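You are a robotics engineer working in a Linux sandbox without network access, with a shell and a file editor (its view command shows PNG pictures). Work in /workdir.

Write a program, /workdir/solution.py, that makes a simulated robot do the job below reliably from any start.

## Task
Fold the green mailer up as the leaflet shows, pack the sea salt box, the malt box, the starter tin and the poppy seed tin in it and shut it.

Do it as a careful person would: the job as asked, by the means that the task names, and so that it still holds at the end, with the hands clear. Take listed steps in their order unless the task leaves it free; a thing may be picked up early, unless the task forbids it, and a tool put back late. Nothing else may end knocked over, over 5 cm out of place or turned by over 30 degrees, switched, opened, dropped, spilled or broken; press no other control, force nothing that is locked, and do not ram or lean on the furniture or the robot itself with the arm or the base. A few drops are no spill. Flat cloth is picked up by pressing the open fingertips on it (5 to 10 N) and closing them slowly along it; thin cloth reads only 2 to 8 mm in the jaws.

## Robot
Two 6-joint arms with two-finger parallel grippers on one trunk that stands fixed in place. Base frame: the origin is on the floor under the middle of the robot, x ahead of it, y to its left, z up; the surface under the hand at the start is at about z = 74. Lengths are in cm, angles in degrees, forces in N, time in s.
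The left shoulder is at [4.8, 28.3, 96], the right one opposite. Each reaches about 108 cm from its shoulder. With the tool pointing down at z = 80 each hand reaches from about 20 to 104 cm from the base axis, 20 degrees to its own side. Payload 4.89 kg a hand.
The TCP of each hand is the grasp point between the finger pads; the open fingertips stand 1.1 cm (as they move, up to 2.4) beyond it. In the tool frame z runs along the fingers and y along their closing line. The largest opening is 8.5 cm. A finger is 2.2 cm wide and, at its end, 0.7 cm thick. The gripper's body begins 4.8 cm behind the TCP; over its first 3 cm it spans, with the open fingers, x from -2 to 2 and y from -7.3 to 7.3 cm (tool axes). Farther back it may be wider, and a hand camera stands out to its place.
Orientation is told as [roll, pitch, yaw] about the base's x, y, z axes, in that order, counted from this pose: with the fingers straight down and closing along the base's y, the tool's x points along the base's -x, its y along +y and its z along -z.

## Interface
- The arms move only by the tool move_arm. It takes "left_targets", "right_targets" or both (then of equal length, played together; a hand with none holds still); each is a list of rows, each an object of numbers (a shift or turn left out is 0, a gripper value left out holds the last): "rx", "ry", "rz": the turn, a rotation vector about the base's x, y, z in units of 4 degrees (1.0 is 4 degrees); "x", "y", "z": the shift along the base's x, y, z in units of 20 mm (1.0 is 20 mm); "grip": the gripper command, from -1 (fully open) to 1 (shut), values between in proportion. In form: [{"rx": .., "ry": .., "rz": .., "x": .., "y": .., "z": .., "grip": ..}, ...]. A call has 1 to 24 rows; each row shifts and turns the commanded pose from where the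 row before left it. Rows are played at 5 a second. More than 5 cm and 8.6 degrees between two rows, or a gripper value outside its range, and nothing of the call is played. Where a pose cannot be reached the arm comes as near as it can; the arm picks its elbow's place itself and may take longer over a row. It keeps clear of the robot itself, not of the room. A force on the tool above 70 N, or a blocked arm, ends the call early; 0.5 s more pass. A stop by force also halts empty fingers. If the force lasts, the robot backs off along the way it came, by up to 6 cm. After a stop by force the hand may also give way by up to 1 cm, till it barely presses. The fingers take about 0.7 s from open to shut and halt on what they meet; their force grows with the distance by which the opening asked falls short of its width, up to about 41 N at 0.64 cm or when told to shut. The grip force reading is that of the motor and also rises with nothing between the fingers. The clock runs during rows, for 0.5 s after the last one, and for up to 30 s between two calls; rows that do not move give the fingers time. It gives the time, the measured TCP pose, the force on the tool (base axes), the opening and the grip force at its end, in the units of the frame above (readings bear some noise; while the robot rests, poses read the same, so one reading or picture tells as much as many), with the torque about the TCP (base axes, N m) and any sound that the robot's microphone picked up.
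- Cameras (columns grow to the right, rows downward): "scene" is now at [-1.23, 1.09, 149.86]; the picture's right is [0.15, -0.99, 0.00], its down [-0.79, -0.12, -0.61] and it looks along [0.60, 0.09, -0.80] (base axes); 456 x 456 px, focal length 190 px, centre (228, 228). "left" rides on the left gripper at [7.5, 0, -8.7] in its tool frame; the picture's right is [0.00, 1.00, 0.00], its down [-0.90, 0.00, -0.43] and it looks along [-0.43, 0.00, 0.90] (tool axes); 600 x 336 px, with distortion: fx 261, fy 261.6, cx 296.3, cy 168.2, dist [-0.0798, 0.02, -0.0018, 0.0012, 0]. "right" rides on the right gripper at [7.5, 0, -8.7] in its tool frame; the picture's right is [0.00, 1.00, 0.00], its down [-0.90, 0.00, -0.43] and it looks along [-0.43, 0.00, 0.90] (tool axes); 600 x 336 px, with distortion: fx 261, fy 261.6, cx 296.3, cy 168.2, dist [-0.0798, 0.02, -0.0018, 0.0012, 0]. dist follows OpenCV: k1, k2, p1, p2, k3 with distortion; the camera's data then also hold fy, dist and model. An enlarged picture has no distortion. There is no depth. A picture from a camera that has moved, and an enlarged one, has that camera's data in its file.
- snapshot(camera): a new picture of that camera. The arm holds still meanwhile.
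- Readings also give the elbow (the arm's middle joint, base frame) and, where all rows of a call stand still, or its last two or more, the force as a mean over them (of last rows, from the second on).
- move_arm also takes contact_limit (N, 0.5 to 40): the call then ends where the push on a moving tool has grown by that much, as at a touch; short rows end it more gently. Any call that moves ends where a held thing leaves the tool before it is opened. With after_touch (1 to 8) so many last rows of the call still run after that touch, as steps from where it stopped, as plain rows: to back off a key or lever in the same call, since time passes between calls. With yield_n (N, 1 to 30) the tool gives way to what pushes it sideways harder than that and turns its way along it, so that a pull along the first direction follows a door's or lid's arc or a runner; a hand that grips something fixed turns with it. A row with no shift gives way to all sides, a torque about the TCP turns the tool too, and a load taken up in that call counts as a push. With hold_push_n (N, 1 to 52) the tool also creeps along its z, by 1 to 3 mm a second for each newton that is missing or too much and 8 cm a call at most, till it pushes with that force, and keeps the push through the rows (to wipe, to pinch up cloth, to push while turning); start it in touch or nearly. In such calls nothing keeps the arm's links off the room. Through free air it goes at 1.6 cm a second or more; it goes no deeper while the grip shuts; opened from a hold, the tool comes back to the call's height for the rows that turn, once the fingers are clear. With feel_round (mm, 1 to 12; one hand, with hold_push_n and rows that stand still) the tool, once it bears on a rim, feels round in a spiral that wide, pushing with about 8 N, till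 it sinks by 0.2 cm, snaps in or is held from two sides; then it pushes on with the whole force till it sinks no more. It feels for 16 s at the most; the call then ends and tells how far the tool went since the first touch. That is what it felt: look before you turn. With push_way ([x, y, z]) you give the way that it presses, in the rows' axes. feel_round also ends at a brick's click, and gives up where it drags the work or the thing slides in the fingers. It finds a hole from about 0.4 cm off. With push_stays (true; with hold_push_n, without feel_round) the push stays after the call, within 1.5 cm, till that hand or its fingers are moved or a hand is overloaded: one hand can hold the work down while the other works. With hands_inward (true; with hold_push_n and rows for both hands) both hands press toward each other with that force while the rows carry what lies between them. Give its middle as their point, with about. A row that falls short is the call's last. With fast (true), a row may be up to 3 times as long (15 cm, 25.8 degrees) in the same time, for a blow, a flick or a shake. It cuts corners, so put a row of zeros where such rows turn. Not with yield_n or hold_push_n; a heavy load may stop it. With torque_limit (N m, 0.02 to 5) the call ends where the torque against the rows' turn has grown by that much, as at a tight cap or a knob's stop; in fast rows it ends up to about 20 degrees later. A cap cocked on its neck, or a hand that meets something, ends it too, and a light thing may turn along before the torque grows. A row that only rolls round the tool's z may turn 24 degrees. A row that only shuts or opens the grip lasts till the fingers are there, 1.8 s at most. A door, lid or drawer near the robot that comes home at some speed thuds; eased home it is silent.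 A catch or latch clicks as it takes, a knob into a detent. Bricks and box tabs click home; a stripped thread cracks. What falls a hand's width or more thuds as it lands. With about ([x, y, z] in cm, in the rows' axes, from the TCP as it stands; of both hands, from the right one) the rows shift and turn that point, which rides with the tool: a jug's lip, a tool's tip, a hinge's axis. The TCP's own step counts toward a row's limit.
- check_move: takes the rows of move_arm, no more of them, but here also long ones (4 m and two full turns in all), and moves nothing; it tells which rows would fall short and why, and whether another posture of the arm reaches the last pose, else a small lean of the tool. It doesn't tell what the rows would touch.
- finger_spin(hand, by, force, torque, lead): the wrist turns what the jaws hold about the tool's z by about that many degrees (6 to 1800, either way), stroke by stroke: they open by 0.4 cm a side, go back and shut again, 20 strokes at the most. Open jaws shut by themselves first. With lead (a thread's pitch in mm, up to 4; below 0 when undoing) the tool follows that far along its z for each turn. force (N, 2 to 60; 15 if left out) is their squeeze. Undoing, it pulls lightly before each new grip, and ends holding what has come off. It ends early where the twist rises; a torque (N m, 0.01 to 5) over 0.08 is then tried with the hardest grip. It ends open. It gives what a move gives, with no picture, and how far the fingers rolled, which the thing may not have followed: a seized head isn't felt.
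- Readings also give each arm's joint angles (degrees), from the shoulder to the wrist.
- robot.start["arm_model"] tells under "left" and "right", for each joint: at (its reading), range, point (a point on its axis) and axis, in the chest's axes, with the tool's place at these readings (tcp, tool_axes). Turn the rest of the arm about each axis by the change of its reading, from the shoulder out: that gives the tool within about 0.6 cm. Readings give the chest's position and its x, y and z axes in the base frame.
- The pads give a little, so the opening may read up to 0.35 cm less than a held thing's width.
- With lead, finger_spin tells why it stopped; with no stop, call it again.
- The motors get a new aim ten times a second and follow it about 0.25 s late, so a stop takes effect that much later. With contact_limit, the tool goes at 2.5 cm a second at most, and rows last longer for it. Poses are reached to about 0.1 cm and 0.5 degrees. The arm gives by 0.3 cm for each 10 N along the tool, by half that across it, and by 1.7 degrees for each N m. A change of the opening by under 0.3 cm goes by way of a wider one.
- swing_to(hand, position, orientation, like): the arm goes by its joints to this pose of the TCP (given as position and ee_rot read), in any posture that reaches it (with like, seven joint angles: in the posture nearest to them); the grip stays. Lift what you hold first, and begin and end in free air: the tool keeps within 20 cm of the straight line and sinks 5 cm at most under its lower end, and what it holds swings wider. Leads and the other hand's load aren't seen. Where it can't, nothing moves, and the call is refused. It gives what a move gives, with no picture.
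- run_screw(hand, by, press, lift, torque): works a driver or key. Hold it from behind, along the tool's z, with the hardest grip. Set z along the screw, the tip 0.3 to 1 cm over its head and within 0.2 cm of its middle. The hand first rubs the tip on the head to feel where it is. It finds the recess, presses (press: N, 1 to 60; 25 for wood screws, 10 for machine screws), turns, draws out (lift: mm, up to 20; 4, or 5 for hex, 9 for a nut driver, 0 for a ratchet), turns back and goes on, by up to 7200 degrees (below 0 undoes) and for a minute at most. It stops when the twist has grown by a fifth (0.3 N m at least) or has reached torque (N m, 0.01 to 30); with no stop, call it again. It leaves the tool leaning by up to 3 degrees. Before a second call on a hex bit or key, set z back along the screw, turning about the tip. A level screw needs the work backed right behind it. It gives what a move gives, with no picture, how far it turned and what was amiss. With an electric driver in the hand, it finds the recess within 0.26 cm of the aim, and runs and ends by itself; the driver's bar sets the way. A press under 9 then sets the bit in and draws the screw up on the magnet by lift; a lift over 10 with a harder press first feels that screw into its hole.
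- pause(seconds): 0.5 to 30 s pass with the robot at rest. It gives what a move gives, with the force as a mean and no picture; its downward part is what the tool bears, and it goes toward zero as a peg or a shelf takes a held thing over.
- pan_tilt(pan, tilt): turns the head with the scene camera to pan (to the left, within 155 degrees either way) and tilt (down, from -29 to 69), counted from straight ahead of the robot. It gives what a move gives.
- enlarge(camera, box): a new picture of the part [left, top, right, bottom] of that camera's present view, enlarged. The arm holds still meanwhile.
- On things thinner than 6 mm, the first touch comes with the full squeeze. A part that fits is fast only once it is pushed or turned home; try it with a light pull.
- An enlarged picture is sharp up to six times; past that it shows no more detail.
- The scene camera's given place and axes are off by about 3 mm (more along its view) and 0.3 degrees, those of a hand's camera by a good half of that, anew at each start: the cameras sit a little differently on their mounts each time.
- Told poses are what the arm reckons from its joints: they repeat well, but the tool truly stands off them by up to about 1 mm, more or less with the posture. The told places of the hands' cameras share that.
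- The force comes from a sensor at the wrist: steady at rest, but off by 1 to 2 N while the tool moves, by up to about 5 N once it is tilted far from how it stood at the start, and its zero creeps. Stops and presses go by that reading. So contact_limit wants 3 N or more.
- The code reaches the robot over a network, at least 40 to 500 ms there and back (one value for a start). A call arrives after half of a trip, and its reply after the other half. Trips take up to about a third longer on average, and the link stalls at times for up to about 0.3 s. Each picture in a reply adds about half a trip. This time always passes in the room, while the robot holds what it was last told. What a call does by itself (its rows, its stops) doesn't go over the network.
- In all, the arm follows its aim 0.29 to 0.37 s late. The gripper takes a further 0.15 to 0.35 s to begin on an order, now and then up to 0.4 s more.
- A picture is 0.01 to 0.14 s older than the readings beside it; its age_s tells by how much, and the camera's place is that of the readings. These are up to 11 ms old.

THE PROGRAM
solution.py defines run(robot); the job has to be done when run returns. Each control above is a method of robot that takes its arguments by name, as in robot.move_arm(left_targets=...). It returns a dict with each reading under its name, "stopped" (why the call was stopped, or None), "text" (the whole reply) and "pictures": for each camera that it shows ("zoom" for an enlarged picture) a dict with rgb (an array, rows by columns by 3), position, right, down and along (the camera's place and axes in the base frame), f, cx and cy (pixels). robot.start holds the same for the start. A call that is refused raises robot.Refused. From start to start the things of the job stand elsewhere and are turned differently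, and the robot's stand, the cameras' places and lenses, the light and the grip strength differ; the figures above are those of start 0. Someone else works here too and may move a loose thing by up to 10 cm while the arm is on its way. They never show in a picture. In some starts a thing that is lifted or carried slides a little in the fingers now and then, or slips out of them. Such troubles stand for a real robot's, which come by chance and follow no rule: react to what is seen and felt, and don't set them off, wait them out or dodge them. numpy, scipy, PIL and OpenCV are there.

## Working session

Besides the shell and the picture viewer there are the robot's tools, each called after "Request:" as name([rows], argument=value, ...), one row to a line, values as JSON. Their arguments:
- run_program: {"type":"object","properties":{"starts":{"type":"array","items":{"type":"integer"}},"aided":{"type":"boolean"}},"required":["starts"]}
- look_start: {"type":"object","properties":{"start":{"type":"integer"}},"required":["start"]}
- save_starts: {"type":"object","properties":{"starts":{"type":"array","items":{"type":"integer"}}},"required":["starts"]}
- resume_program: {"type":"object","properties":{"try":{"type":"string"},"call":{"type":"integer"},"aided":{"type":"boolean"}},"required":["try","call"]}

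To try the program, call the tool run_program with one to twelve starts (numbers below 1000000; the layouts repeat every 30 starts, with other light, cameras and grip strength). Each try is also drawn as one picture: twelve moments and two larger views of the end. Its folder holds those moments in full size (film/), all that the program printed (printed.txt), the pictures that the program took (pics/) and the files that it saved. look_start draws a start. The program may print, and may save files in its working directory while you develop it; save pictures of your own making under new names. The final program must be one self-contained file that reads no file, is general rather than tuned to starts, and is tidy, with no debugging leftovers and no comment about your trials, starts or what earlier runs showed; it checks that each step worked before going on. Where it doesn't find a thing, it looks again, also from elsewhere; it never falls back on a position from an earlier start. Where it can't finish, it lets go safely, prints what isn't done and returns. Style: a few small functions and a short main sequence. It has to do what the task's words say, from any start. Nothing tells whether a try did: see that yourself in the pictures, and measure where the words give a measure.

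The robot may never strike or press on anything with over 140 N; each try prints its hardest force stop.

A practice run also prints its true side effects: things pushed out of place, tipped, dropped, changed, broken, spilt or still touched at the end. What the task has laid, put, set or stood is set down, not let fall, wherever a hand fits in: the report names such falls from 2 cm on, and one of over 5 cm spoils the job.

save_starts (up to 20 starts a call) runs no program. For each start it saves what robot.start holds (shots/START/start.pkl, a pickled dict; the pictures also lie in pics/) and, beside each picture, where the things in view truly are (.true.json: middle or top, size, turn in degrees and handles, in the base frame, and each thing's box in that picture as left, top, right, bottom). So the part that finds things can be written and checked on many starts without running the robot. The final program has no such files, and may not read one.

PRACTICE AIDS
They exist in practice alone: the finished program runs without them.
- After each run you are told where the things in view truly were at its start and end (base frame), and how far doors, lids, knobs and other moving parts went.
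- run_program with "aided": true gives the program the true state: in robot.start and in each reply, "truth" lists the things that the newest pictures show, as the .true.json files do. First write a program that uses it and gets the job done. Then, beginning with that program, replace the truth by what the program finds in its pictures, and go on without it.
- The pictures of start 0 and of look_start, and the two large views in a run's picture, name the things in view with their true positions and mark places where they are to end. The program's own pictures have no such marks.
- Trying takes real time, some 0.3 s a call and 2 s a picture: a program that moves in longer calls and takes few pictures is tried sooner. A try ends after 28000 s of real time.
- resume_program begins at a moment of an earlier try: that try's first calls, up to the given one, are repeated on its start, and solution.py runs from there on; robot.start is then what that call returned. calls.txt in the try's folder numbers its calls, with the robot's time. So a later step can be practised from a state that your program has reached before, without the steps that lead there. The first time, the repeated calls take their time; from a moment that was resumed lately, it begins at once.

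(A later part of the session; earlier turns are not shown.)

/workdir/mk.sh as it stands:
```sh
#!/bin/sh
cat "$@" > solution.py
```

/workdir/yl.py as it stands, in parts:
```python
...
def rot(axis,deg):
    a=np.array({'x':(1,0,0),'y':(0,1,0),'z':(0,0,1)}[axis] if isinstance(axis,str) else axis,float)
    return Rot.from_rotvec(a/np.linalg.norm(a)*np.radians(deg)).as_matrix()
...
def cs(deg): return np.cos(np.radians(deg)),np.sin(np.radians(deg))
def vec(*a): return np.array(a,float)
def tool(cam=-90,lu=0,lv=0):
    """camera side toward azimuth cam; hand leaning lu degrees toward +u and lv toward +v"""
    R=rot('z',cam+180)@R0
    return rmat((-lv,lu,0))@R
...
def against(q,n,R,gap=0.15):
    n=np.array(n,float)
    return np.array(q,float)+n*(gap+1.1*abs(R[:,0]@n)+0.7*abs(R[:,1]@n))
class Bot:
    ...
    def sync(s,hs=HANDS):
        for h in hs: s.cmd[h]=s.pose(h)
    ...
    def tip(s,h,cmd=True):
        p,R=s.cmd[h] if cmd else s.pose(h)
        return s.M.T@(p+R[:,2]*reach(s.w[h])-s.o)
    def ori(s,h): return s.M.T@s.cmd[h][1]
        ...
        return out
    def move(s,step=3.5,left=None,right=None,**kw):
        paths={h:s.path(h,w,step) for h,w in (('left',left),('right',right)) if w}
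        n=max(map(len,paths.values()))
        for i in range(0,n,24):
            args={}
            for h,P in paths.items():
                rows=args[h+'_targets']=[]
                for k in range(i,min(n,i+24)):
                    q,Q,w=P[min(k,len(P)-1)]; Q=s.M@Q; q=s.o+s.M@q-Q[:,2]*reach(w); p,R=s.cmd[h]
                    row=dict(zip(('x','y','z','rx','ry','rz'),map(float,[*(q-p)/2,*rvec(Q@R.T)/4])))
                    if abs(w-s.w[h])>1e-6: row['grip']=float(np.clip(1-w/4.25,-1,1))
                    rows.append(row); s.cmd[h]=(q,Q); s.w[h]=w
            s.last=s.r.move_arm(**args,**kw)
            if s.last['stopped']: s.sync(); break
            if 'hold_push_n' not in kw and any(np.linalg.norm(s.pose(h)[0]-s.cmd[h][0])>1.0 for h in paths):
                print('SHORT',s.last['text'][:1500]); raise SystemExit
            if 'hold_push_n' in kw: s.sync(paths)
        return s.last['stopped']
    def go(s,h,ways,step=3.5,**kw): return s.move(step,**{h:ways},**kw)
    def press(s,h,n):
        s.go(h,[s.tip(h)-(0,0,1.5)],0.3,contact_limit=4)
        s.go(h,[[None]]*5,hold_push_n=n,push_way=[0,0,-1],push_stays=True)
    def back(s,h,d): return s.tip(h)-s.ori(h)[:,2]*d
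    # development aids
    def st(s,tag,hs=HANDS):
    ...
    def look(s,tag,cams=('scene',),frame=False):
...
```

Request:
resume_program(try="runs/021_start13", call=54, aided=true)

```text
start 13: the program ran to its end; ended at 111 s after 23 calls; force stops 0; side effects: kit box left inner is still touched; picture: runs/024_start13/film.png
truly, at the start (base frame, cm): green mailer middle [73.3, -0.8, 74.1], turned -92.0 degrees; sea salt box middle [98.5, 17.3, 74.9], turned -87.0 degrees; green mailer inside top [73.7, -0.8, 74.3], turned -92.0 degrees; malt box middle [95.3, -21.2, 74.9], turned -102.0 degrees; starter tin middle [73.9, 34.3, 74.9], turned 20.0 degrees; poppy seed tin middle [79.3, -27.0, 74.9], turned -51.0 degrees; green mailer right inner wall middle [72.7, -19.9, 74.1], turned to 0.0 degrees (shut 90.0, open 0.0); green mailer right wall top middle [72.8, -16.6, 74.1], turned to 0.0 degrees (shut 90.0, open 0.0); green mailer right front ear middle [64.6, -11.9, 74.1], turned to -0.0 degrees (shut 90.0, open 0.0); green mailer right outer wall middle [72.9, -13.2, 74.1], turned to -0.0 degrees (shut 90.0, open 0.0); green mailer right back ear middle [81.2, -12.5, 74.1], turned to 0.0 degrees (shut 90.0, open 0.0); green mailer left front ear middle [65.3, 10.8, 74.1], turned to -0.0 degrees (shut 90.0, open 0.0); green mailer front wall middle [64.8, -0.6, 74.1], turned to 0.0 degrees (shut 90.0, open 0.0); green mailer left wall top middle [73.7, 14.9, 74.1], turned to 0.0 degrees (shut 90.0, open 0.0); green mailer left inner wall middle [73.8, 18.3, 74.1], turned to 0.0 degrees (shut 90.0, open 0.0); green mailer left outer wall middle [73.6, 11.6, 74.1], turned to -0.0 degrees (shut 90.0, open 0.0)
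truly, at the end (base frame, cm): green mailer middle [65.8, 1.4, 74.2], turned -92.0 degrees; sea salt box middle [98.5, 17.3, 74.9], turned -87.0 degrees; green mailer inside top [66.2, 1.4, 74.3], turned -92.0 degrees; malt box middle [95.3, -21.2, 74.9], turned -102.0 degrees; poppy seed tin middle [79.3, -27.0, 74.9], turned -51.0 degrees; green mailer left wall top middle [66.5, 17.1, 74.1], turned to -0.7 degrees (shut 90.0, open 0.0); green mailer left inner wall middle [66.6, 20.5, 74.1], turned to 0.8 degrees (shut 90.0, open 0.0); green mailer left outer wall middle [66.3, 13.8, 74.1], turned to -0.0 degrees (shut 90.0, open 0.0); green mailer lid middle [69.6, 1.2, 85.4], turned to 1.2 degrees (shut 90.0, open 0.0); green mailer left back ear middle [72.8, 11.9, 77.2], turned to -39.6 degrees (shut 90.0, open 0.0); green mailer back wall middle [70.8, 1.2, 77.2], turned to 97.7 degrees (shut 90.0, open 0.0); green mailer left front ear middle [58.0, 13.1, 74.3], turned to 1.3 degrees (shut 90.0, open 0.0); green mailer left lid wing middle [70.0, 11.6, 85.4], turned to 0.0 degrees (shut 90.0, open 0.0); green mailer right back ear middle [71.8, -9.7, 77.2], turned to -39.6 degrees (shut 90.0, open 0.0); green mailer right lid wing middle [68.7, -9.2, 85.4], turned to 9.8 degrees (shut 90.0, open 0.0); green mailer tuck flap middle [68.3, 1.3, 93.2], turned to -0.0 degrees (shut 90.0, open 0.0)
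truly, parts that move: green mailer right inner wall turns from 90 (shut) to 0 (open) degrees: 0 at the start, 0 to 0.1 on the way, 0.1 at the end; green mailer right wall top turns from 90 (shut) to 0 (open) degrees: 0 at the start, -0.1 to 0 on the way, -0.1 at the end; green mailer right front ear turns from 90 (shut) to 0 (open) degrees: -0 at the start, -0 to -0 on the way, 0 at the end; green mailer right outer wall turns from 90 (shut) to 0 (open) degrees: -0 at the start, -0 to 0.1 on the way, 0.1 at the end; green mailer right back ear turns from 90 (shut) to 0 (open) degrees: 0 at the start, -76.2 to 0 on the way, -39.6 at the end; green mailer left front ear turns from 90 (shut) to 0 (open) degrees: -0 at the start, -0 to 1.4 on the way, 1.3 at the end; green mailer front wall turns from 90 (shut) to 0 (open) degrees: 0 at the start, -2.8 to 2.8 on the way, 1.1 at the end; green mailer left wall top turns from 90 (shut) to 0 (open) degrees: 0 at the start, -0.7 to 0 on the way, -0.7 at the end
  LOOK start: [65.8, 1.4, 74.1] yaw -92.0 tilt 0  BW=141 LBE=-9 RBE=-9 RLW=10
0 t=91.7 | l: [-16.25 0.91 0.83] F[-0.8 -2.1 18.1] w6.7 | r: [1.30 2.34 2.76] F[1.3 1.1 13.2] w0.0
  LOOK 0: [0.  0.  0.1] yaw -92.0 tilt 0  BW=145 LBE=-18 RBE=-18 RLW=10
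1 t=94.3 | l: [-16.25 0.91 0.84] F[-0.7 -2.0 18.0] w6.7 | r: [1.29 2.23 2.59] F[1.1 1.5 15.5] w0.0
  LOOK 1: [0.  0.  0.1] yaw -92.0 tilt 0  BW=147 LBE=-24 RBE=-24 RLW=10
2 t=96.9 | l: [-16.25 0.91 0.84] F[-0.8 -2.2 18.0] w6.7 | r: [1.28 2.15 2.43] F[0.9 1.1 19.7] w0.0
  LOOK 2: [0.  0.  0.1] yaw -92.0 tilt 0  BW=150 LBE=-31 RBE=-31 RLW=10
3 t=99.5 | l: [-16.25 0.91 0.84] F[-0.8 -1.9 17.8] w6.7 | r: [1.28 2.04 2.27] F[1.1 0.1 21.6] w0.0 ERR[0.02 -0.07 0.48]
  LOOK 3: [0.  0.  0.1] yaw -92.0 tilt 0  BW=153 LBE=-43 RBE=-43 RLW=10
4 t=102.1 | l: [-16.25 0.91 0.84] F[-0.6 -2.0 17.7] w6.7 | r: [1.27 1.87 1.88] F[1.2 -0.4 19.5] w0.0 ERR[0.01 -0.14 0.39]
  LOOK 4: [0.  0.  0.1] yaw -92.0 tilt 0  BW=160 LBE=-69 RBE=-69 RLW=10
5 t=104.7 | l: [-16.25 0.91 0.84] F[-0.8 -1.8 17.4] w6.7 | r: [1.29 1.79 1.60] F[2.5 -2.0 20.6] w0.0 ERR[0.02 -0.12 0.41]
  LOOK 5: [0.  0.  0.1] yaw -92.0 tilt 0  BW=162 LBE=-76 RBE=-76 RLW=10
  LOOK rel: [0.  0.  0.2] yaw -92.0 tilt 0  BW=98 LBE=-40 RBE=-40 RLW=10
```

```bash
cd /workdir
python - <<'EOF'
s=open('/workdir/yl.py').read()
s=s.replace("""    def back(s,h,d)""","""    def release(s,h):
        s.go(h,[s.tip(h)+(0,0,2.5),[None]],**{'loose':1}); s.sync([h])
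    def back(s,h,d)""")
s=s.replace("""    def move(s,step=3.5,left=None,right=None,**kw):""","""    def move(s,step=3.5,left=None,right=None,loose=False,**kw):""")
s=s.replace("if 'hold_push_n' not in kw and any","if 'hold_push_n' not in kw and not loose and any")
open('/workdir/yl.py','w').write(s)
EOF
cat > g1.py <<'EOF'
ip=np.interp
def sides(s): return ('right','left') if s>0 else ('left','right')
def back_wall(b):
    def pt(a,r=12.3,u=8.5):
        R=tool(180,ip(a,(30,100,160),(58,35,10)),ip(a,(10,50,100,160),(0,16,26,5)))
        c,s=cs(a); return [against((u,5.4+r*c,0.15+r*s),(0,s,-c),R),R]
    R=pt(0)[1]
    b.move(left=[[(-3,-11.2,6),tool(-90,-10,0),0],(-3,-11.2,1)],right=[[(19,18,8),R,0]])
    b.go('left',[against((-3,-11.2,-0.45),(0,0,1),b.ori('left'),0)],0.3)
    b.go('right',[against((17,17.5,0),(0,0,1),R,0.4),against((9.5,17.5,0),(0,0,1),R,0.4)],2)
    b.go('left',[(-3,-11.2,1),(-3,-11,5),[(-1,-0.5,6),tool(-90,0,-38),8],(-1,-0.5,2.2)],2)
    b.press('left',14)
    b.go('right',[pt(a,u=ip(a,(40,100),(9.5,7))) for a in range(10,116,5)],2); b.look(115)
    b.go('right',[pt(a,u=7) for a in range(105,34,-10)],2); b.look('rel')
    b.release('left')
    b.go('left',[[(-17.5,0,4),tool(180,-30,0),6.5],(-17.5,0,1.9)]); b.press('left',18); b.look('side hold',frame=True)
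    b.go('right',[pt(a,u=ip(a,(70,110),(7,0))) for a in range(45,126,5)]+[pt(122,5.2,0),pt(135,5.2,0)],2); b.look(135,('left','right'))
    b.go('right',[pt(a,5.2,0) for a in range(140,171,5)],0.25,contact_limit=8); b.st('touch'); b.look('touch',('left','right'))
    b.go('right',[b.tip('right')+(0,-0.5,-1.3),[None]],0.25,loose=True); b.st('crease'); b.look('crease',('left','right'))
    b.go('right',[pt(a,5.2,0) for a in range(150,109,-10)]+[pt(100,8,3),pt(70,10,6)],2); b.look('rel')
    b.release('left')
    b.move(right=[b.tip('right')+(14,0,4)],left=[(-17,0,6)])
def front_wall(b):
    def pt(a,r=4.8):
        R=tool(-90,10,ip(a,(60,120),(-30,-15)))
        c,s=cs(a); return [vec(5,-5.4-r*c-0.15*s,0.15+r*s-0.15*c)+R[:,0]*1.1,R]
    b.move(left=[[(-17,0,8),tool(-90,-30,-12),0],(-4,1.3,6),(-4,1.3,1.9)],right=[(21,-5,12),[(5,-15,6),pt(0)[1]],(5,-15,-2)])
    b.press('left',16)
    b.go('right',[pt(-20,5)]+[pt(a) for a in range(-10,116,10)]+[pt(115)],1.5); b.look(115)
    b.go('right',[pt(a) for a in range(105,44,-10)],1.5)
    b.go('right',[b.tip('right')+(0,-2,4),(9,-8,12)])
    pinch_front(b,1); b.release('left')
    b.go('left',[b.back('left',12),(-22,0,12)])
    b.go('right',[b.tip('right')+(0,6,0)],1); b.look('shift',frame=True)
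def pinch_front(b,s):
    h=sides(s)[0]; R=tool(90-90*s,20*s,0)
    b.go(h,[[(7*s,-6.8,11),R,6.5],(4.5*s,-6.8,3.6)])
    b.go(h,[[(4.5*s,-5.4,3.6),R,1.5],[None,None,0],[None],[None],[None]],0.4); b.st('pinch')
def ear(b,s,e):
    h=sides(s)[0]
    def pt(a):
        c,n=cs(a); R=tool(-90,45*s,e*ip(a,(0,70,160),(10,0,-15)))
        return [against((s*(9+3.5*c),e*(5.45-3.5*n),2.0),(s*n,e*c,0),R),R,0]
    a0=-45 if e>0 else -25
    q,R,_=pt(a0)
    b.go(h,[[q+(7*s,0,5),R,0],q+(5*s,0,0),q])
    b.go(h,[pt(a) for a in range(a0+10,166,10)],1.5); b.look('ear')
    b.go(h,[pt(a) for a in range(155,64,-15)],1.5)
    b.go(h,[b.tip(h)+(7*s,0,3)]); b.look('rel')
def jaws(s,inner,outer,lv=-10):
    (a,y),(c,z)=inner,outer
    R=rot('x',-lv)@tool(-90,s*np.degrees(np.arctan2(y-z,c-a)))
    return [vec(s*(a+c)/2,0,(y+z)/2),R,np.hypot(c-a,y-z)-0.7]
def side(b,s):
    h,g=sides(s); R=tool(-90,45*s,0)
    q,Q=b.tip(g),b.ori(g); T=rot('y',-7*s); p=vec(-22*s,0,0)
    b.move(1.5,**{g:[[p+T@(q-p),T@Q]],h:[[(27*s,0,6),R,0]]})
    b.go(h,[(26*s,0,1.0),(20.5*s,0,1.0)],1.5)
    b.go(g,[[q,Q]],0.7)
    def pt(a):
        c,n=cs(a); R=tool(-90,s*ip(a,(0,90),(45,40)),ip(a,(30,90),(0,-10)))
        return [against((s*(9.33+11.2*c),0,0.15+11.2*n),(s*n,0,-c),R),R]
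    b.go(h,[pt(a) for a in (10,20,30,40,50,60,70,80,90,95)],2); b.look(95)
    for tag,i,o in ((30,(7.3,11.15),(11.3,7.8)),(60,(5.3,9.55),(10.0,5.5)),(90,(4.3,7.05),(9.85,4.2)),(120,(4.5,4.5),(9.85,2.9)),(150,(5.9,2.45),(9.85,2.1)),(170,(7.4,2.0),(9.85,2.0)),(180,(8.15,2.0),(9.85,2.0))):
        b.go(h,[jaws(s,i,o),[None]],0.6)
        if tag>60: b.st(tag); b.look(tag)
    b.go(h,[[None,None,0],[None],[None],[None]]); b.st('shut'); b.look('shut',('scene',h))
    b.go(h,[[None,None,3],[None],[None],[None]]); b.st('open'); b.look('open')
    b.go(h,[b.back(h,9)]); b.look('off',('scene',h))
EOF
cat > main.py <<'EOF'
def run(robot):
    b=Bot(robot); b.look('start',frame=True)
    back_wall(b); b.look('mid',frame=True); front_wall(b); ear(b,-1,1); ear(b,-1,-1); side(b,-1)
EOF
./mk.sh yl.py g1.py main.py
```

```text
(no output)
```

Request:
resume_program(try="runs/017_start13", call=24, aided=true)

```text
start 13: the program ran to its end; ended at 82 s after 18 calls; force stops 0; side effects: kit box lid is still touched; kit box left roll is still touched; kit box left inner is still touched; picture: runs/025_start13/film.png
truly, at the start (base frame, cm): green mailer middle [73.3, -0.8, 74.1], turned -92.0 degrees; sea salt box middle [98.5, 17.3, 74.9], turned -87.0 degrees; green mailer inside top [73.7, -0.8, 74.3], turned -92.0 degrees; malt box middle [95.3, -21.2, 74.9], turned -102.0 degrees; starter tin middle [73.9, 34.3, 74.9], turned 20.0 degrees; poppy seed tin middle [79.3, -27.0, 74.9], turned -51.0 degrees; green mailer right inner wall middle [72.7, -19.9, 74.1], turned to 0.0 degrees (shut 90.0, open 0.0); green mailer right wall top middle [72.8, -16.6, 74.1], turned to 0.0 degrees (shut 90.0, open 0.0); green mailer right front ear middle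 [64.6, -11.9, 74.1], turned to -0.0 degrees (shut 90.0, open 0.0); green mailer right outer wall middle [72.9, -13.2, 74.1], turned to -0.0 degrees (shut 90.0, open 0.0); green mailer right back ear middle [81.2, -12.5, 74.1], turned to 0.0 degrees (shut 90.0, open 0.0); green mailer left front ear middle [65.3, 10.8, 74.1], turned to -0.0 degrees (shut 90.0, open 0.0); green mailer front wall middle [64.8, -0.6, 74.1], turned to 0.0 degrees (shut 90.0, open 0.0); green mailer left wall top middle [73.7, 14.9, 74.1], turned to 0.0 degrees (shut 90.0, open 0.0); green mailer left inner wall middle [73.8, 18.3, 74.1], turned to 0.0 degrees (shut 90.0, open 0.0); green mailer left outer wall middle [73.6, 11.6, 74.1], turned to -0.0 degrees (shut 90.0, open 0.0)
truly, at the end (base frame, cm): green mailer middle [64.2, 2.2, 74.1], turned -98.0 degrees; sea salt box middle [98.5, 17.3, 74.9], turned -87.0 degrees; green mailer inside top [64.6, 2.2, 74.3], turned -98.0 degrees; malt box middle [95.3, -21.2, 74.9], turned -102.0 degrees; starter tin middle [73.9, 34.3, 74.9], turned 20.0 degrees; poppy seed tin middle [79.3, -27.0, 74.9], turned -51.0 degrees; green mailer left wall top middle [66.5, 17.9, 74.1], turned to -0.6 degrees (shut 90.0, open 0.0); green mailer left inner wall middle [66.9, 21.2, 74.1], turned to 0.7 degrees (shut 90.0, open 0.0); green mailer left outer wall middle [66.0, 14.5, 74.2], turned to -0.0 degrees (shut 90.0, open 0.0); green mailer back wall middle [68.4, 1.6, 77.0], turned to 111.4 degrees (shut 90.0, open 0.0); green mailer lid middle [62.5, 2.5, 77.8], turned to 91.0 degrees (shut 90.0, open 0.0); green mailer left back ear middle [70.1, 12.9, 76.9], turned to 0.0 degrees (shut 90.0, open 0.0); green mailer left lid wing middle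 [64.0, 12.8, 77.8], turned to 0.0 degrees (shut 90.0, open 0.0); green mailer left front ear middle [57.6, 14.7, 74.0], turned to 1.1 degrees (shut 90.0, open 0.0); green mailer right lid wing middle [61.1, -7.8, 77.4], turned to 12.0 degrees (shut 90.0, open 0.0); green mailer right back ear middle [66.8, -9.6, 76.9], turned to 0.0 degrees (shut 90.0, open 0.0)
truly, parts that move: green mailer right inner wall turns from 90 (shut) to 0 (open) degrees: 0 at the start, 0 to 0.1 on the way, 0.1 at the end; green mailer right wall top turns from 90 (shut) to 0 (open) degrees: 0 at the start, -0.1 to 0 on the way, -0.1 at the end; green mailer right front ear turns from 90 (shut) to 0 (open) degrees: -0 at the start, -0 to -0 on the way, 0 at the end; green mailer right outer wall turns from 90 (shut) to 0 (open) degrees: -0 at the start, -0 to 0.3 on the way, 0 at the end; green mailer right back ear turns from 90 (shut) to 0 (open) degrees: 0 at the start, 0 to 0 on the way, 0 at the end; green mailer left front ear turns from 90 (shut) to 0 (open) degrees: -0 at the start, -0 to 1.2 on the way, 1.1 at the end; green mailer front wall turns from 90 (shut) to 0 (open) degrees: 0 at the start, -3.1 to 2.6 on the way, 1.1 at the end; green mailer left wall top turns from 90 (shut) to 0 (open) degrees: 0 at the start, -0.6 to 0 on the way, -0.6 at the end
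  LOOK start: [67.3, 0.0, 74.2] yaw -90.0 tilt 0  
  LOOK 115: [-0.3 -0.2  0.1] yaw -88.0 tilt 0  BW=111 LID=6 RLW=12
  LOOK rel: [-0.3 -0.2  0.1] yaw -89.0 tilt 0  LID=61 RLW=14
  LOOK side hold: [64.2, 2.2, 74.2] yaw -98.0 tilt 0  LID=27 RLW=12
SHORT clock: 81.3
left_position: [67.32, 18.4, 76.37]
left_ee_rot: [0.3, -30.2, -89.9]
left_wrist_force: [-0.2, -1.8, 15.9]
left_still pressing with: 18
left_moment: [-0.11, 0.04, 0.07]
left_width: 6.63
left_gripper_force: 4.2
left_joint angles: [-1.9, 39.9, 0.0, 103.0, 142.2, 59.8, -91.8]
left_elbow: [33.31, 42.21, 128.6]
right_position: [66.77, 1.19, 82.15]
right_ee_rot: [-14.6, 20.8, -100.9]
right_wrist_force: [-13.1, -0.4, 31.2]
right_moment: [0.23, 0.34, -0.14]
right_width: 0.0
right_gripper_force: 31.4
right_joint angles: [16.9, 44.4, 0.0, 79.2, 119.5, 65.1, 114.2]
right_elbow: [34.3, -32.7, 126.4]
right joints allow a turn about the tool's z of: [60.0, -290.0]
chest position: [-0.11, 0.0, 96.0]
chest axes: [[1.0, 0.0001, 0.0014], [-0.0001, 1.0, 0.0001], [-0.0014, -0.0001, 1.0]]
head pan, tilt: [4.2, 40.9]
```

```bash
cd /workdir && cat yl.py && cat g1.py && cat main.py && ls runs/025_start13 runs/025_start13/pics && cat runs/025_start13/printed.txt
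```

```text
import numpy as np, cv2
from scipy.spatial.transform import Rotation as Rot
R0=np.diag([-1.,1,-1])
HANDS=('left','right')
TABLE=74.0
def rot(axis,deg):
    a=np.array({'x':(1,0,0),'y':(0,1,0),'z':(0,0,1)}[axis] if isinstance(axis,str) else axis,float)
    return Rot.from_rotvec(a/np.linalg.norm(a)*np.radians(deg)).as_matrix()
def rvec(R): return np.degrees(Rot.from_matrix(R).as_rotvec())
def rmat(v): return Rot.from_rotvec(np.radians(v)).as_matrix()
def wrap(a): return (a+180)%360-180
def cs(deg): return np.cos(np.radians(deg)),np.sin(np.radians(deg))
def vec(*a): return np.array(a,float)
def tool(cam=-90,lu=0,lv=0):
    """camera side toward azimuth cam; hand leaning lu degrees toward +u and lv toward +v"""
    R=rot('z',cam+180)@R0
    return rmat((-lv,lu,0))@R
def reach(w):
    s=-0.105+w/11.4
    return 2.39+5.7*(np.sqrt(1-s*s)-0.9945)
def against(q,n,R,gap=0.15):
    n=np.array(n,float)
    return np.array(q,float)+n*(gap+1.1*abs(R[:,0]@n)+0.7*abs(R[:,1]@n))
class Bot:
    def __init__(s,robot):
        s.r=robot; s.last=robot.start; s.cmd={}; s.w={h:min(8.5,max(0,round(robot.start[h+'_width'],1))) for h in HANDS}
        s.things={}; s.o=vec(0,0,TABLE); s.M=rot('z',-90); s.sync()
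    def pose(s,h): return np.array(s.last[h+'_position'],float), Rot.from_euler('xyz',s.last[h+'_ee_rot'],degrees=True).as_matrix()@R0
    def sync(s,hs=HANDS):
        for h in hs: s.cmd[h]=s.pose(h)
    def force(s,h): return s.M.T@np.array(s.last[h+'_wrist_force'])
    def tip(s,h,cmd=True):
        p,R=s.cmd[h] if cmd else s.pose(h)
        return s.M.T@(p+R[:,2]*reach(s.w[h])-s.o)
    def ori(s,h): return s.M.T@s.cmd[h][1]
    def path(s,h,ways,step):
        p,R,w=s.tip(h),s.ori(h),s.w[h]; out=[]
        for way in ways:
            q,Q,x=(list(way)+[None,None])[:3] if isinstance(way,list) else (way,None,None)
            q=p if q is None else np.array(q,float); Q=R if Q is None else Q; x=w if x is None else x
            t=rvec(Q@R.T); n=int(max(1,np.ceil(max(np.linalg.norm(q-p)/step,np.linalg.norm(t)/min(8,4*step+2),abs(x-w)/2.5)-1e-6)))
            out+=[(p+(q-p)*k/n,rmat(t*k/n)@R,w+(x-w)*k/n) for k in range(1,n+1)]
            p,R,w=q,Q,x
        return out
    def move(s,step=3.5,left=None,right=None,loose=False,**kw):
        paths={h:s.path(h,w,step) for h,w in (('left',left),('right',right)) if w}
        n=max(map(len,paths.values()))
        for i in range(0,n,24):
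            args={}
            for h,P in paths.items():
                rows=args[h+'_targets']=[]
                for k in range(i,min(n,i+24)):
                    q,Q,w=P[min(k,len(P)-1)]; Q=s.M@Q; q=s.o+s.M@q-Q[:,2]*reach(w); p,R=s.cmd[h]
                    row=dict(zip(('x','y','z','rx','ry','rz'),map(float,[*(q-p)/2,*rvec(Q@R.T)/4])))
                    if abs(w-s.w[h])>1e-6: row['grip']=float(np.clip(1-w/4.25,-1,1))
                    rows.append(row); s.cmd[h]=(q,Q); s.w[h]=w
            s.last=s.r.move_arm(**args,**kw)
            if s.last['stopped']: s.sync(); break
            if 'hold_push_n' not in kw and not loose and any(np.linalg.norm(s.pose(h)[0]-s.cmd[h][0])>1.0 for h in paths):
                print('SHORT',s.last['text'][:1500]); raise SystemExit
            if 'hold_push_n' in kw: s.sync(paths)
        return s.last['stopped']
    def go(s,h,ways,step=3.5,**kw): return s.move(step,**{h:ways},**kw)
    def press(s,h,n):
        s.go(h,[s.tip(h)-(0,0,1.5)],0.3,contact_limit=4)
        s.go(h,[[None]]*5,hold_push_n=n,push_way=[0,0,-1],push_stays=True)
    def release(s,h):
        s.go(h,[s.tip(h)+(0,0,2.5),[None]],**{'loose':1}); s.sync([h])
    def back(s,h,d): return s.tip(h)-s.ori(h)[:,2]*d
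    # development aids
    def st(s,tag,hs=HANDS):
        o=[f"{tag} t={s.last['clock']}"]
        f=lambda a,n:' '.join(f'{x:.{n}f}' for x in a)
        for h in hs:
            e=s.tip(h,False)-s.tip(h)
            o.append(f"{h[0]}: [{f(s.tip(h,False),2)}] F[{f(s.force(h),1)}] w{s.last[h+'_width']:.1f}"+(f" ERR[{f(e,2)}]" if np.linalg.norm(e)>0.4 else ''))
        if s.last['stopped'] and 'as much as was asked' not in s.last['stopped']: o.append('STOP '+str(s.last['stopped'])[:250])
        for l in s.last['text'].split('\n'):
            if 'sound' in l or 'heard' in l or 'click' in l: o.append(l)
        print(' | '.join(o))
    def look(s,tag,cams=('scene',),frame=False):
        seen={}
        for c in cams:
            if c=='scene':
                if not hasattr(s,'sc'): s.sc=(s.r.start.get('pictures') or {}).get('scene') or s.r.snapshot(camera='scene')['pictures']['scene']
                P=s.sc
                d=(s.o+s.M@[0,2,5] if s.things else vec(78,0,76))-P['position']; z=d@P['along']; x=P['cx']+P['f']*(d@P['right'])/z; y=P['cy']+P['f']*(d@P['down'])/z; w=P['f']*24/z
                r=s.r.enlarge(camera='scene',box=[int(x-w),int(y-w),int(x+w),int(y+w)])
            else: r=s.r.snapshot(camera=c)
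            seen.update({t['name'].replace('green mailer ',''):t for t in r.get('truth',[])})
        s.things.update(seen)
        ab=lambda n:''.join(w[0] for w in n.split()).upper() if n not in('lid',) else 'LID'
        m=s.things['green mailer']
        print(f"  LOOK {tag}: {m['centre'] if frame else np.round(s.M.T@(np.array(m['centre'])-s.o),1)} yaw {m['yaw']} tilt {m['tilt']} ",' '.join(f"{ab(n)}={t['now']:.0f}" for n,t in sorted(seen.items()) if 'now' in t and abs(t['now'])>1.5))
        if frame: s.M=rot('z',m['yaw']); s.o=vec(*m['centre'][:2],TABLE)
ip=np.interp
def sides(s): return ('right','left') if s>0 else ('left','right')
def back_wall(b):
    def pt(a,r=12.3,u=8.5):
        R=tool(180,ip(a,(30,100,160),(58,35,10)),ip(a,(10,50,100,160),(0,16,26,5)))
        c,s=cs(a); return [against((u,5.4+r*c,0.15+r*s),(0,s,-c),R),R]
    R=pt(0)[1]
    b.move(left=[[(-3,-11.2,6),tool(-90,-10,0),0],(-3,-11.2,1)],right=[[(19,18,8),R,0]])
    b.go('left',[against((-3,-11.2,-0.45),(0,0,1),b.ori('left'),0)],0.3)
    b.go('right',[against((17,17.5,0),(0,0,1),R,0.4),against((9.5,17.5,0),(0,0,1),R,0.4)],2)
    b.go('left',[(-3,-11.2,1),(-3,-11,5),[(-1,-0.5,6),tool(-90,0,-38),8],(-1,-0.5,2.2)],2)
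    b.press('left',14)
    b.go('right',[pt(a,u=ip(a,(40,100),(9.5,7))) for a in range(10,116,5)],2); b.look(115)
    b.go('right',[pt(a,u=7) for a in range(105,34,-10)],2); b.look('rel')
    b.release('left')
    b.go('left',[[(-17.5,0,4),tool(180,-30,0),6.5],(-17.5,0,1.9)]); b.press('left',18); b.look('side hold',frame=True)
    b.go('right',[pt(a,u=ip(a,(70,110),(7,0))) for a in range(45,126,5)]+[pt(122,5.2,0),pt(135,5.2,0)],2); b.look(135,('left','right'))
    b.go('right',[pt(a,5.2,0) for a in range(140,171,5)],0.25,contact_limit=8); b.st('touch'); b.look('touch',('left','right'))
    b.go('right',[b.tip('right')+(0,-0.5,-1.3),[None]],0.25,loose=True); b.st('crease'); b.look('crease',('left','right'))
    b.go('right',[pt(a,5.2,0) for a in range(150,109,-10)]+[pt(100,8,3),pt(70,10,6)],2); b.look('rel')
    b.release('left')
    b.move(right=[b.tip('right')+(14,0,4)],left=[(-17,0,6)])
def front_wall(b):
    def pt(a,r=4.8):
        R=tool(-90,10,ip(a,(60,120),(-30,-15)))
        c,s=cs(a); return [vec(5,-5.4-r*c-0.15*s,0.15+r*s-0.15*c)+R[:,0]*1.1,R]
    b.move(left=[[(-17,0,8),tool(-90,-30,-12),0],(-4,1.3,6),(-4,1.3,1.9)],right=[(21,-5,12),[(5,-15,6),pt(0)[1]],(5,-15,-2)])
    b.press('left',16)
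    b.go('right',[pt(-20,5)]+[pt(a) for a in range(-10,116,10)]+[pt(115)],1.5); b.look(115)
    b.go('right',[pt(a) for a in range(105,44,-10)],1.5)
    b.go('right',[b.tip('right')+(0,-2,4),(9,-8,12)])
    pinch_front(b,1); b.release('left')
    b.go('left',[b.back('left',12),(-22,0,12)])
    b.go('right',[b.tip('right')+(0,6,0)],1); b.look('shift',frame=True)
def pinch_front(b,s):
    h=sides(s)[0]; R=tool(90-90*s,20*s,0)
    b.go(h,[[(7*s,-6.8,11),R,6.5],(4.5*s,-6.8,3.6)])
    b.go(h,[[(4.5*s,-5.4,3.6),R,1.5],[None,None,0],[None],[None],[None]],0.4); b.st('pinch')
def ear(b,s,e):
    h=sides(s)[0]
    def pt(a):
        c,n=cs(a); R=tool(-90,45*s,e*ip(a,(0,70,160),(10,0,-15)))
        return [against((s*(9+3.5*c),e*(5.45-3.5*n),2.0),(s*n,e*c,0),R),R,0]
    a0=-45 if e>0 else -25
    q,R,_=pt(a0)
    b.go(h,[[q+(7*s,0,5),R,0],q+(5*s,0,0),q])
    b.go(h,[pt(a) for a in range(a0+10,166,10)],1.5); b.look('ear')
    b.go(h,[pt(a) for a in range(155,64,-15)],1.5)
    b.go(h,[b.tip(h)+(7*s,0,3)]); b.look('rel')
def jaws(s,inner,outer,lv=-10):
    (a,y),(c,z)=inner,outer
    R=rot('x',-lv)@tool(-90,s*np.degrees(np.arctan2(y-z,c-a)))
    return [vec(s*(a+c)/2,0,(y+z)/2),R,np.hypot(c-a,y-z)-0.7]
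def side(b,s):
    h,g=sides(s); R=tool(-90,45*s,0)
    q,Q=b.tip(g),b.ori(g); T=rot('y',-7*s); p=vec(-22*s,0,0)
    b.move(1.5,**{g:[[p+T@(q-p),T@Q]],h:[[(27*s,0,6),R,0]]})
    b.go(h,[(26*s,0,1.0),(20.5*s,0,1.0)],1.5)
    b.go(g,[[q,Q]],0.7)
    def pt(a):
        c,n=cs(a); R=tool(-90,s*ip(a,(0,90),(45,40)),ip(a,(30,90),(0,-10)))
        return [against((s*(9.33+11.2*c),0,0.15+11.2*n),(s*n,0,-c),R),R]
    b.go(h,[pt(a) for a in (10,20,30,40,50,60,70,80,90,95)],2); b.look(95)
    for tag,i,o in ((30,(7.3,11.15),(11.3,7.8)),(60,(5.3,9.55),(10.0,5.5)),(90,(4.3,7.05),(9.85,4.2)),(120,(4.5,4.5),(9.85,2.9)),(150,(5.9,2.45),(9.85,2.1)),(170,(7.4,2.0),(9.85,2.0)),(180,(8.15,2.0),(9.85,2.0))):
        b.go(h,[jaws(s,i,o),[None]],0.6)
        if tag>60: b.st(tag); b.look(tag)
    b.go(h,[[None,None,0],[None],[None],[None]]); b.st('shut'); b.look('shut',('scene',h))
    b.go(h,[[None,None,3],[None],[None],[None]]); b.st('open'); b.look('open')
    b.go(h,[b.back(h,9)]); b.look('off',('scene',h))
def run(robot):
    b=Bot(robot); b.look('start',frame=True)
    back_wall(b); b.look('mid',frame=True); front_wall(b); ear(b,-1,1); ear(b,-1,-1); side(b,-1)
runs/025_start13:
calls.txt
film
film.png
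pics
printed.txt
solution.py

runs/025_start13/pics:
033_scene.json
033_scene.png
034_zoom.json
034_zoom.png
045_zoom.json
045_zoom.png
047_zoom.json
047_zoom.png
054_zoom.json
054_zoom.png
  LOOK start: [67.3, 0.0, 74.2] yaw -90.0 tilt 0  
  LOOK 115: [-0.3 -0.2  0.1] yaw -88.0 tilt 0  BW=111 LID=6 RLW=12
  LOOK rel: [-0.3 -0.2  0.1] yaw -89.0 tilt 0  LID=61 RLW=14
  LOOK side hold: [64.2, 2.2, 74.2] yaw -98.0 tilt 0  LID=27 RLW=12
SHORT clock: 81.3
left_position: [67.32, 18.4, 76.37]
left_ee_rot: [0.3, -30.2, -89.9]
left_wrist_force: [-0.2, -1.8, 15.9]
left_still pressing with: 18
left_moment: [-0.11, 0.04, 0.07]
left_width: 6.63
left_gripper_force: 4.2
left_joint angles: [-1.9, 39.9, 0.0, 103.0, 142.2, 59.8, -91.8]
left_elbow: [33.31, 42.21, 128.6]
right_position: [66.77, 1.19, 82.15]
right_ee_rot: [-14.6, 20.8, -100.9]
right_wrist_force: [-13.1, -0.4, 31.2]
right_moment: [0.23, 0.34, -0.14]
right_width: 0.0
right_gripper_force: 31.4
right_joint angles: [16.9, 44.4, 0.0, 79.2, 119.5, 65.1, 114.2]
right_elbow: [34.3, -32.7, 126.4]
right joints allow a turn about the tool's z of: [60.0, -290.0]
chest position: [-0.11, 0.0, 96.0]
chest axes: [[1.0, 0.0001, 0.0014], [-0.0001, 1.0, 0.0001], [-0.0014, -0.0001, 1.0]]
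head pan, tilt: [4.2, 40.9]
```

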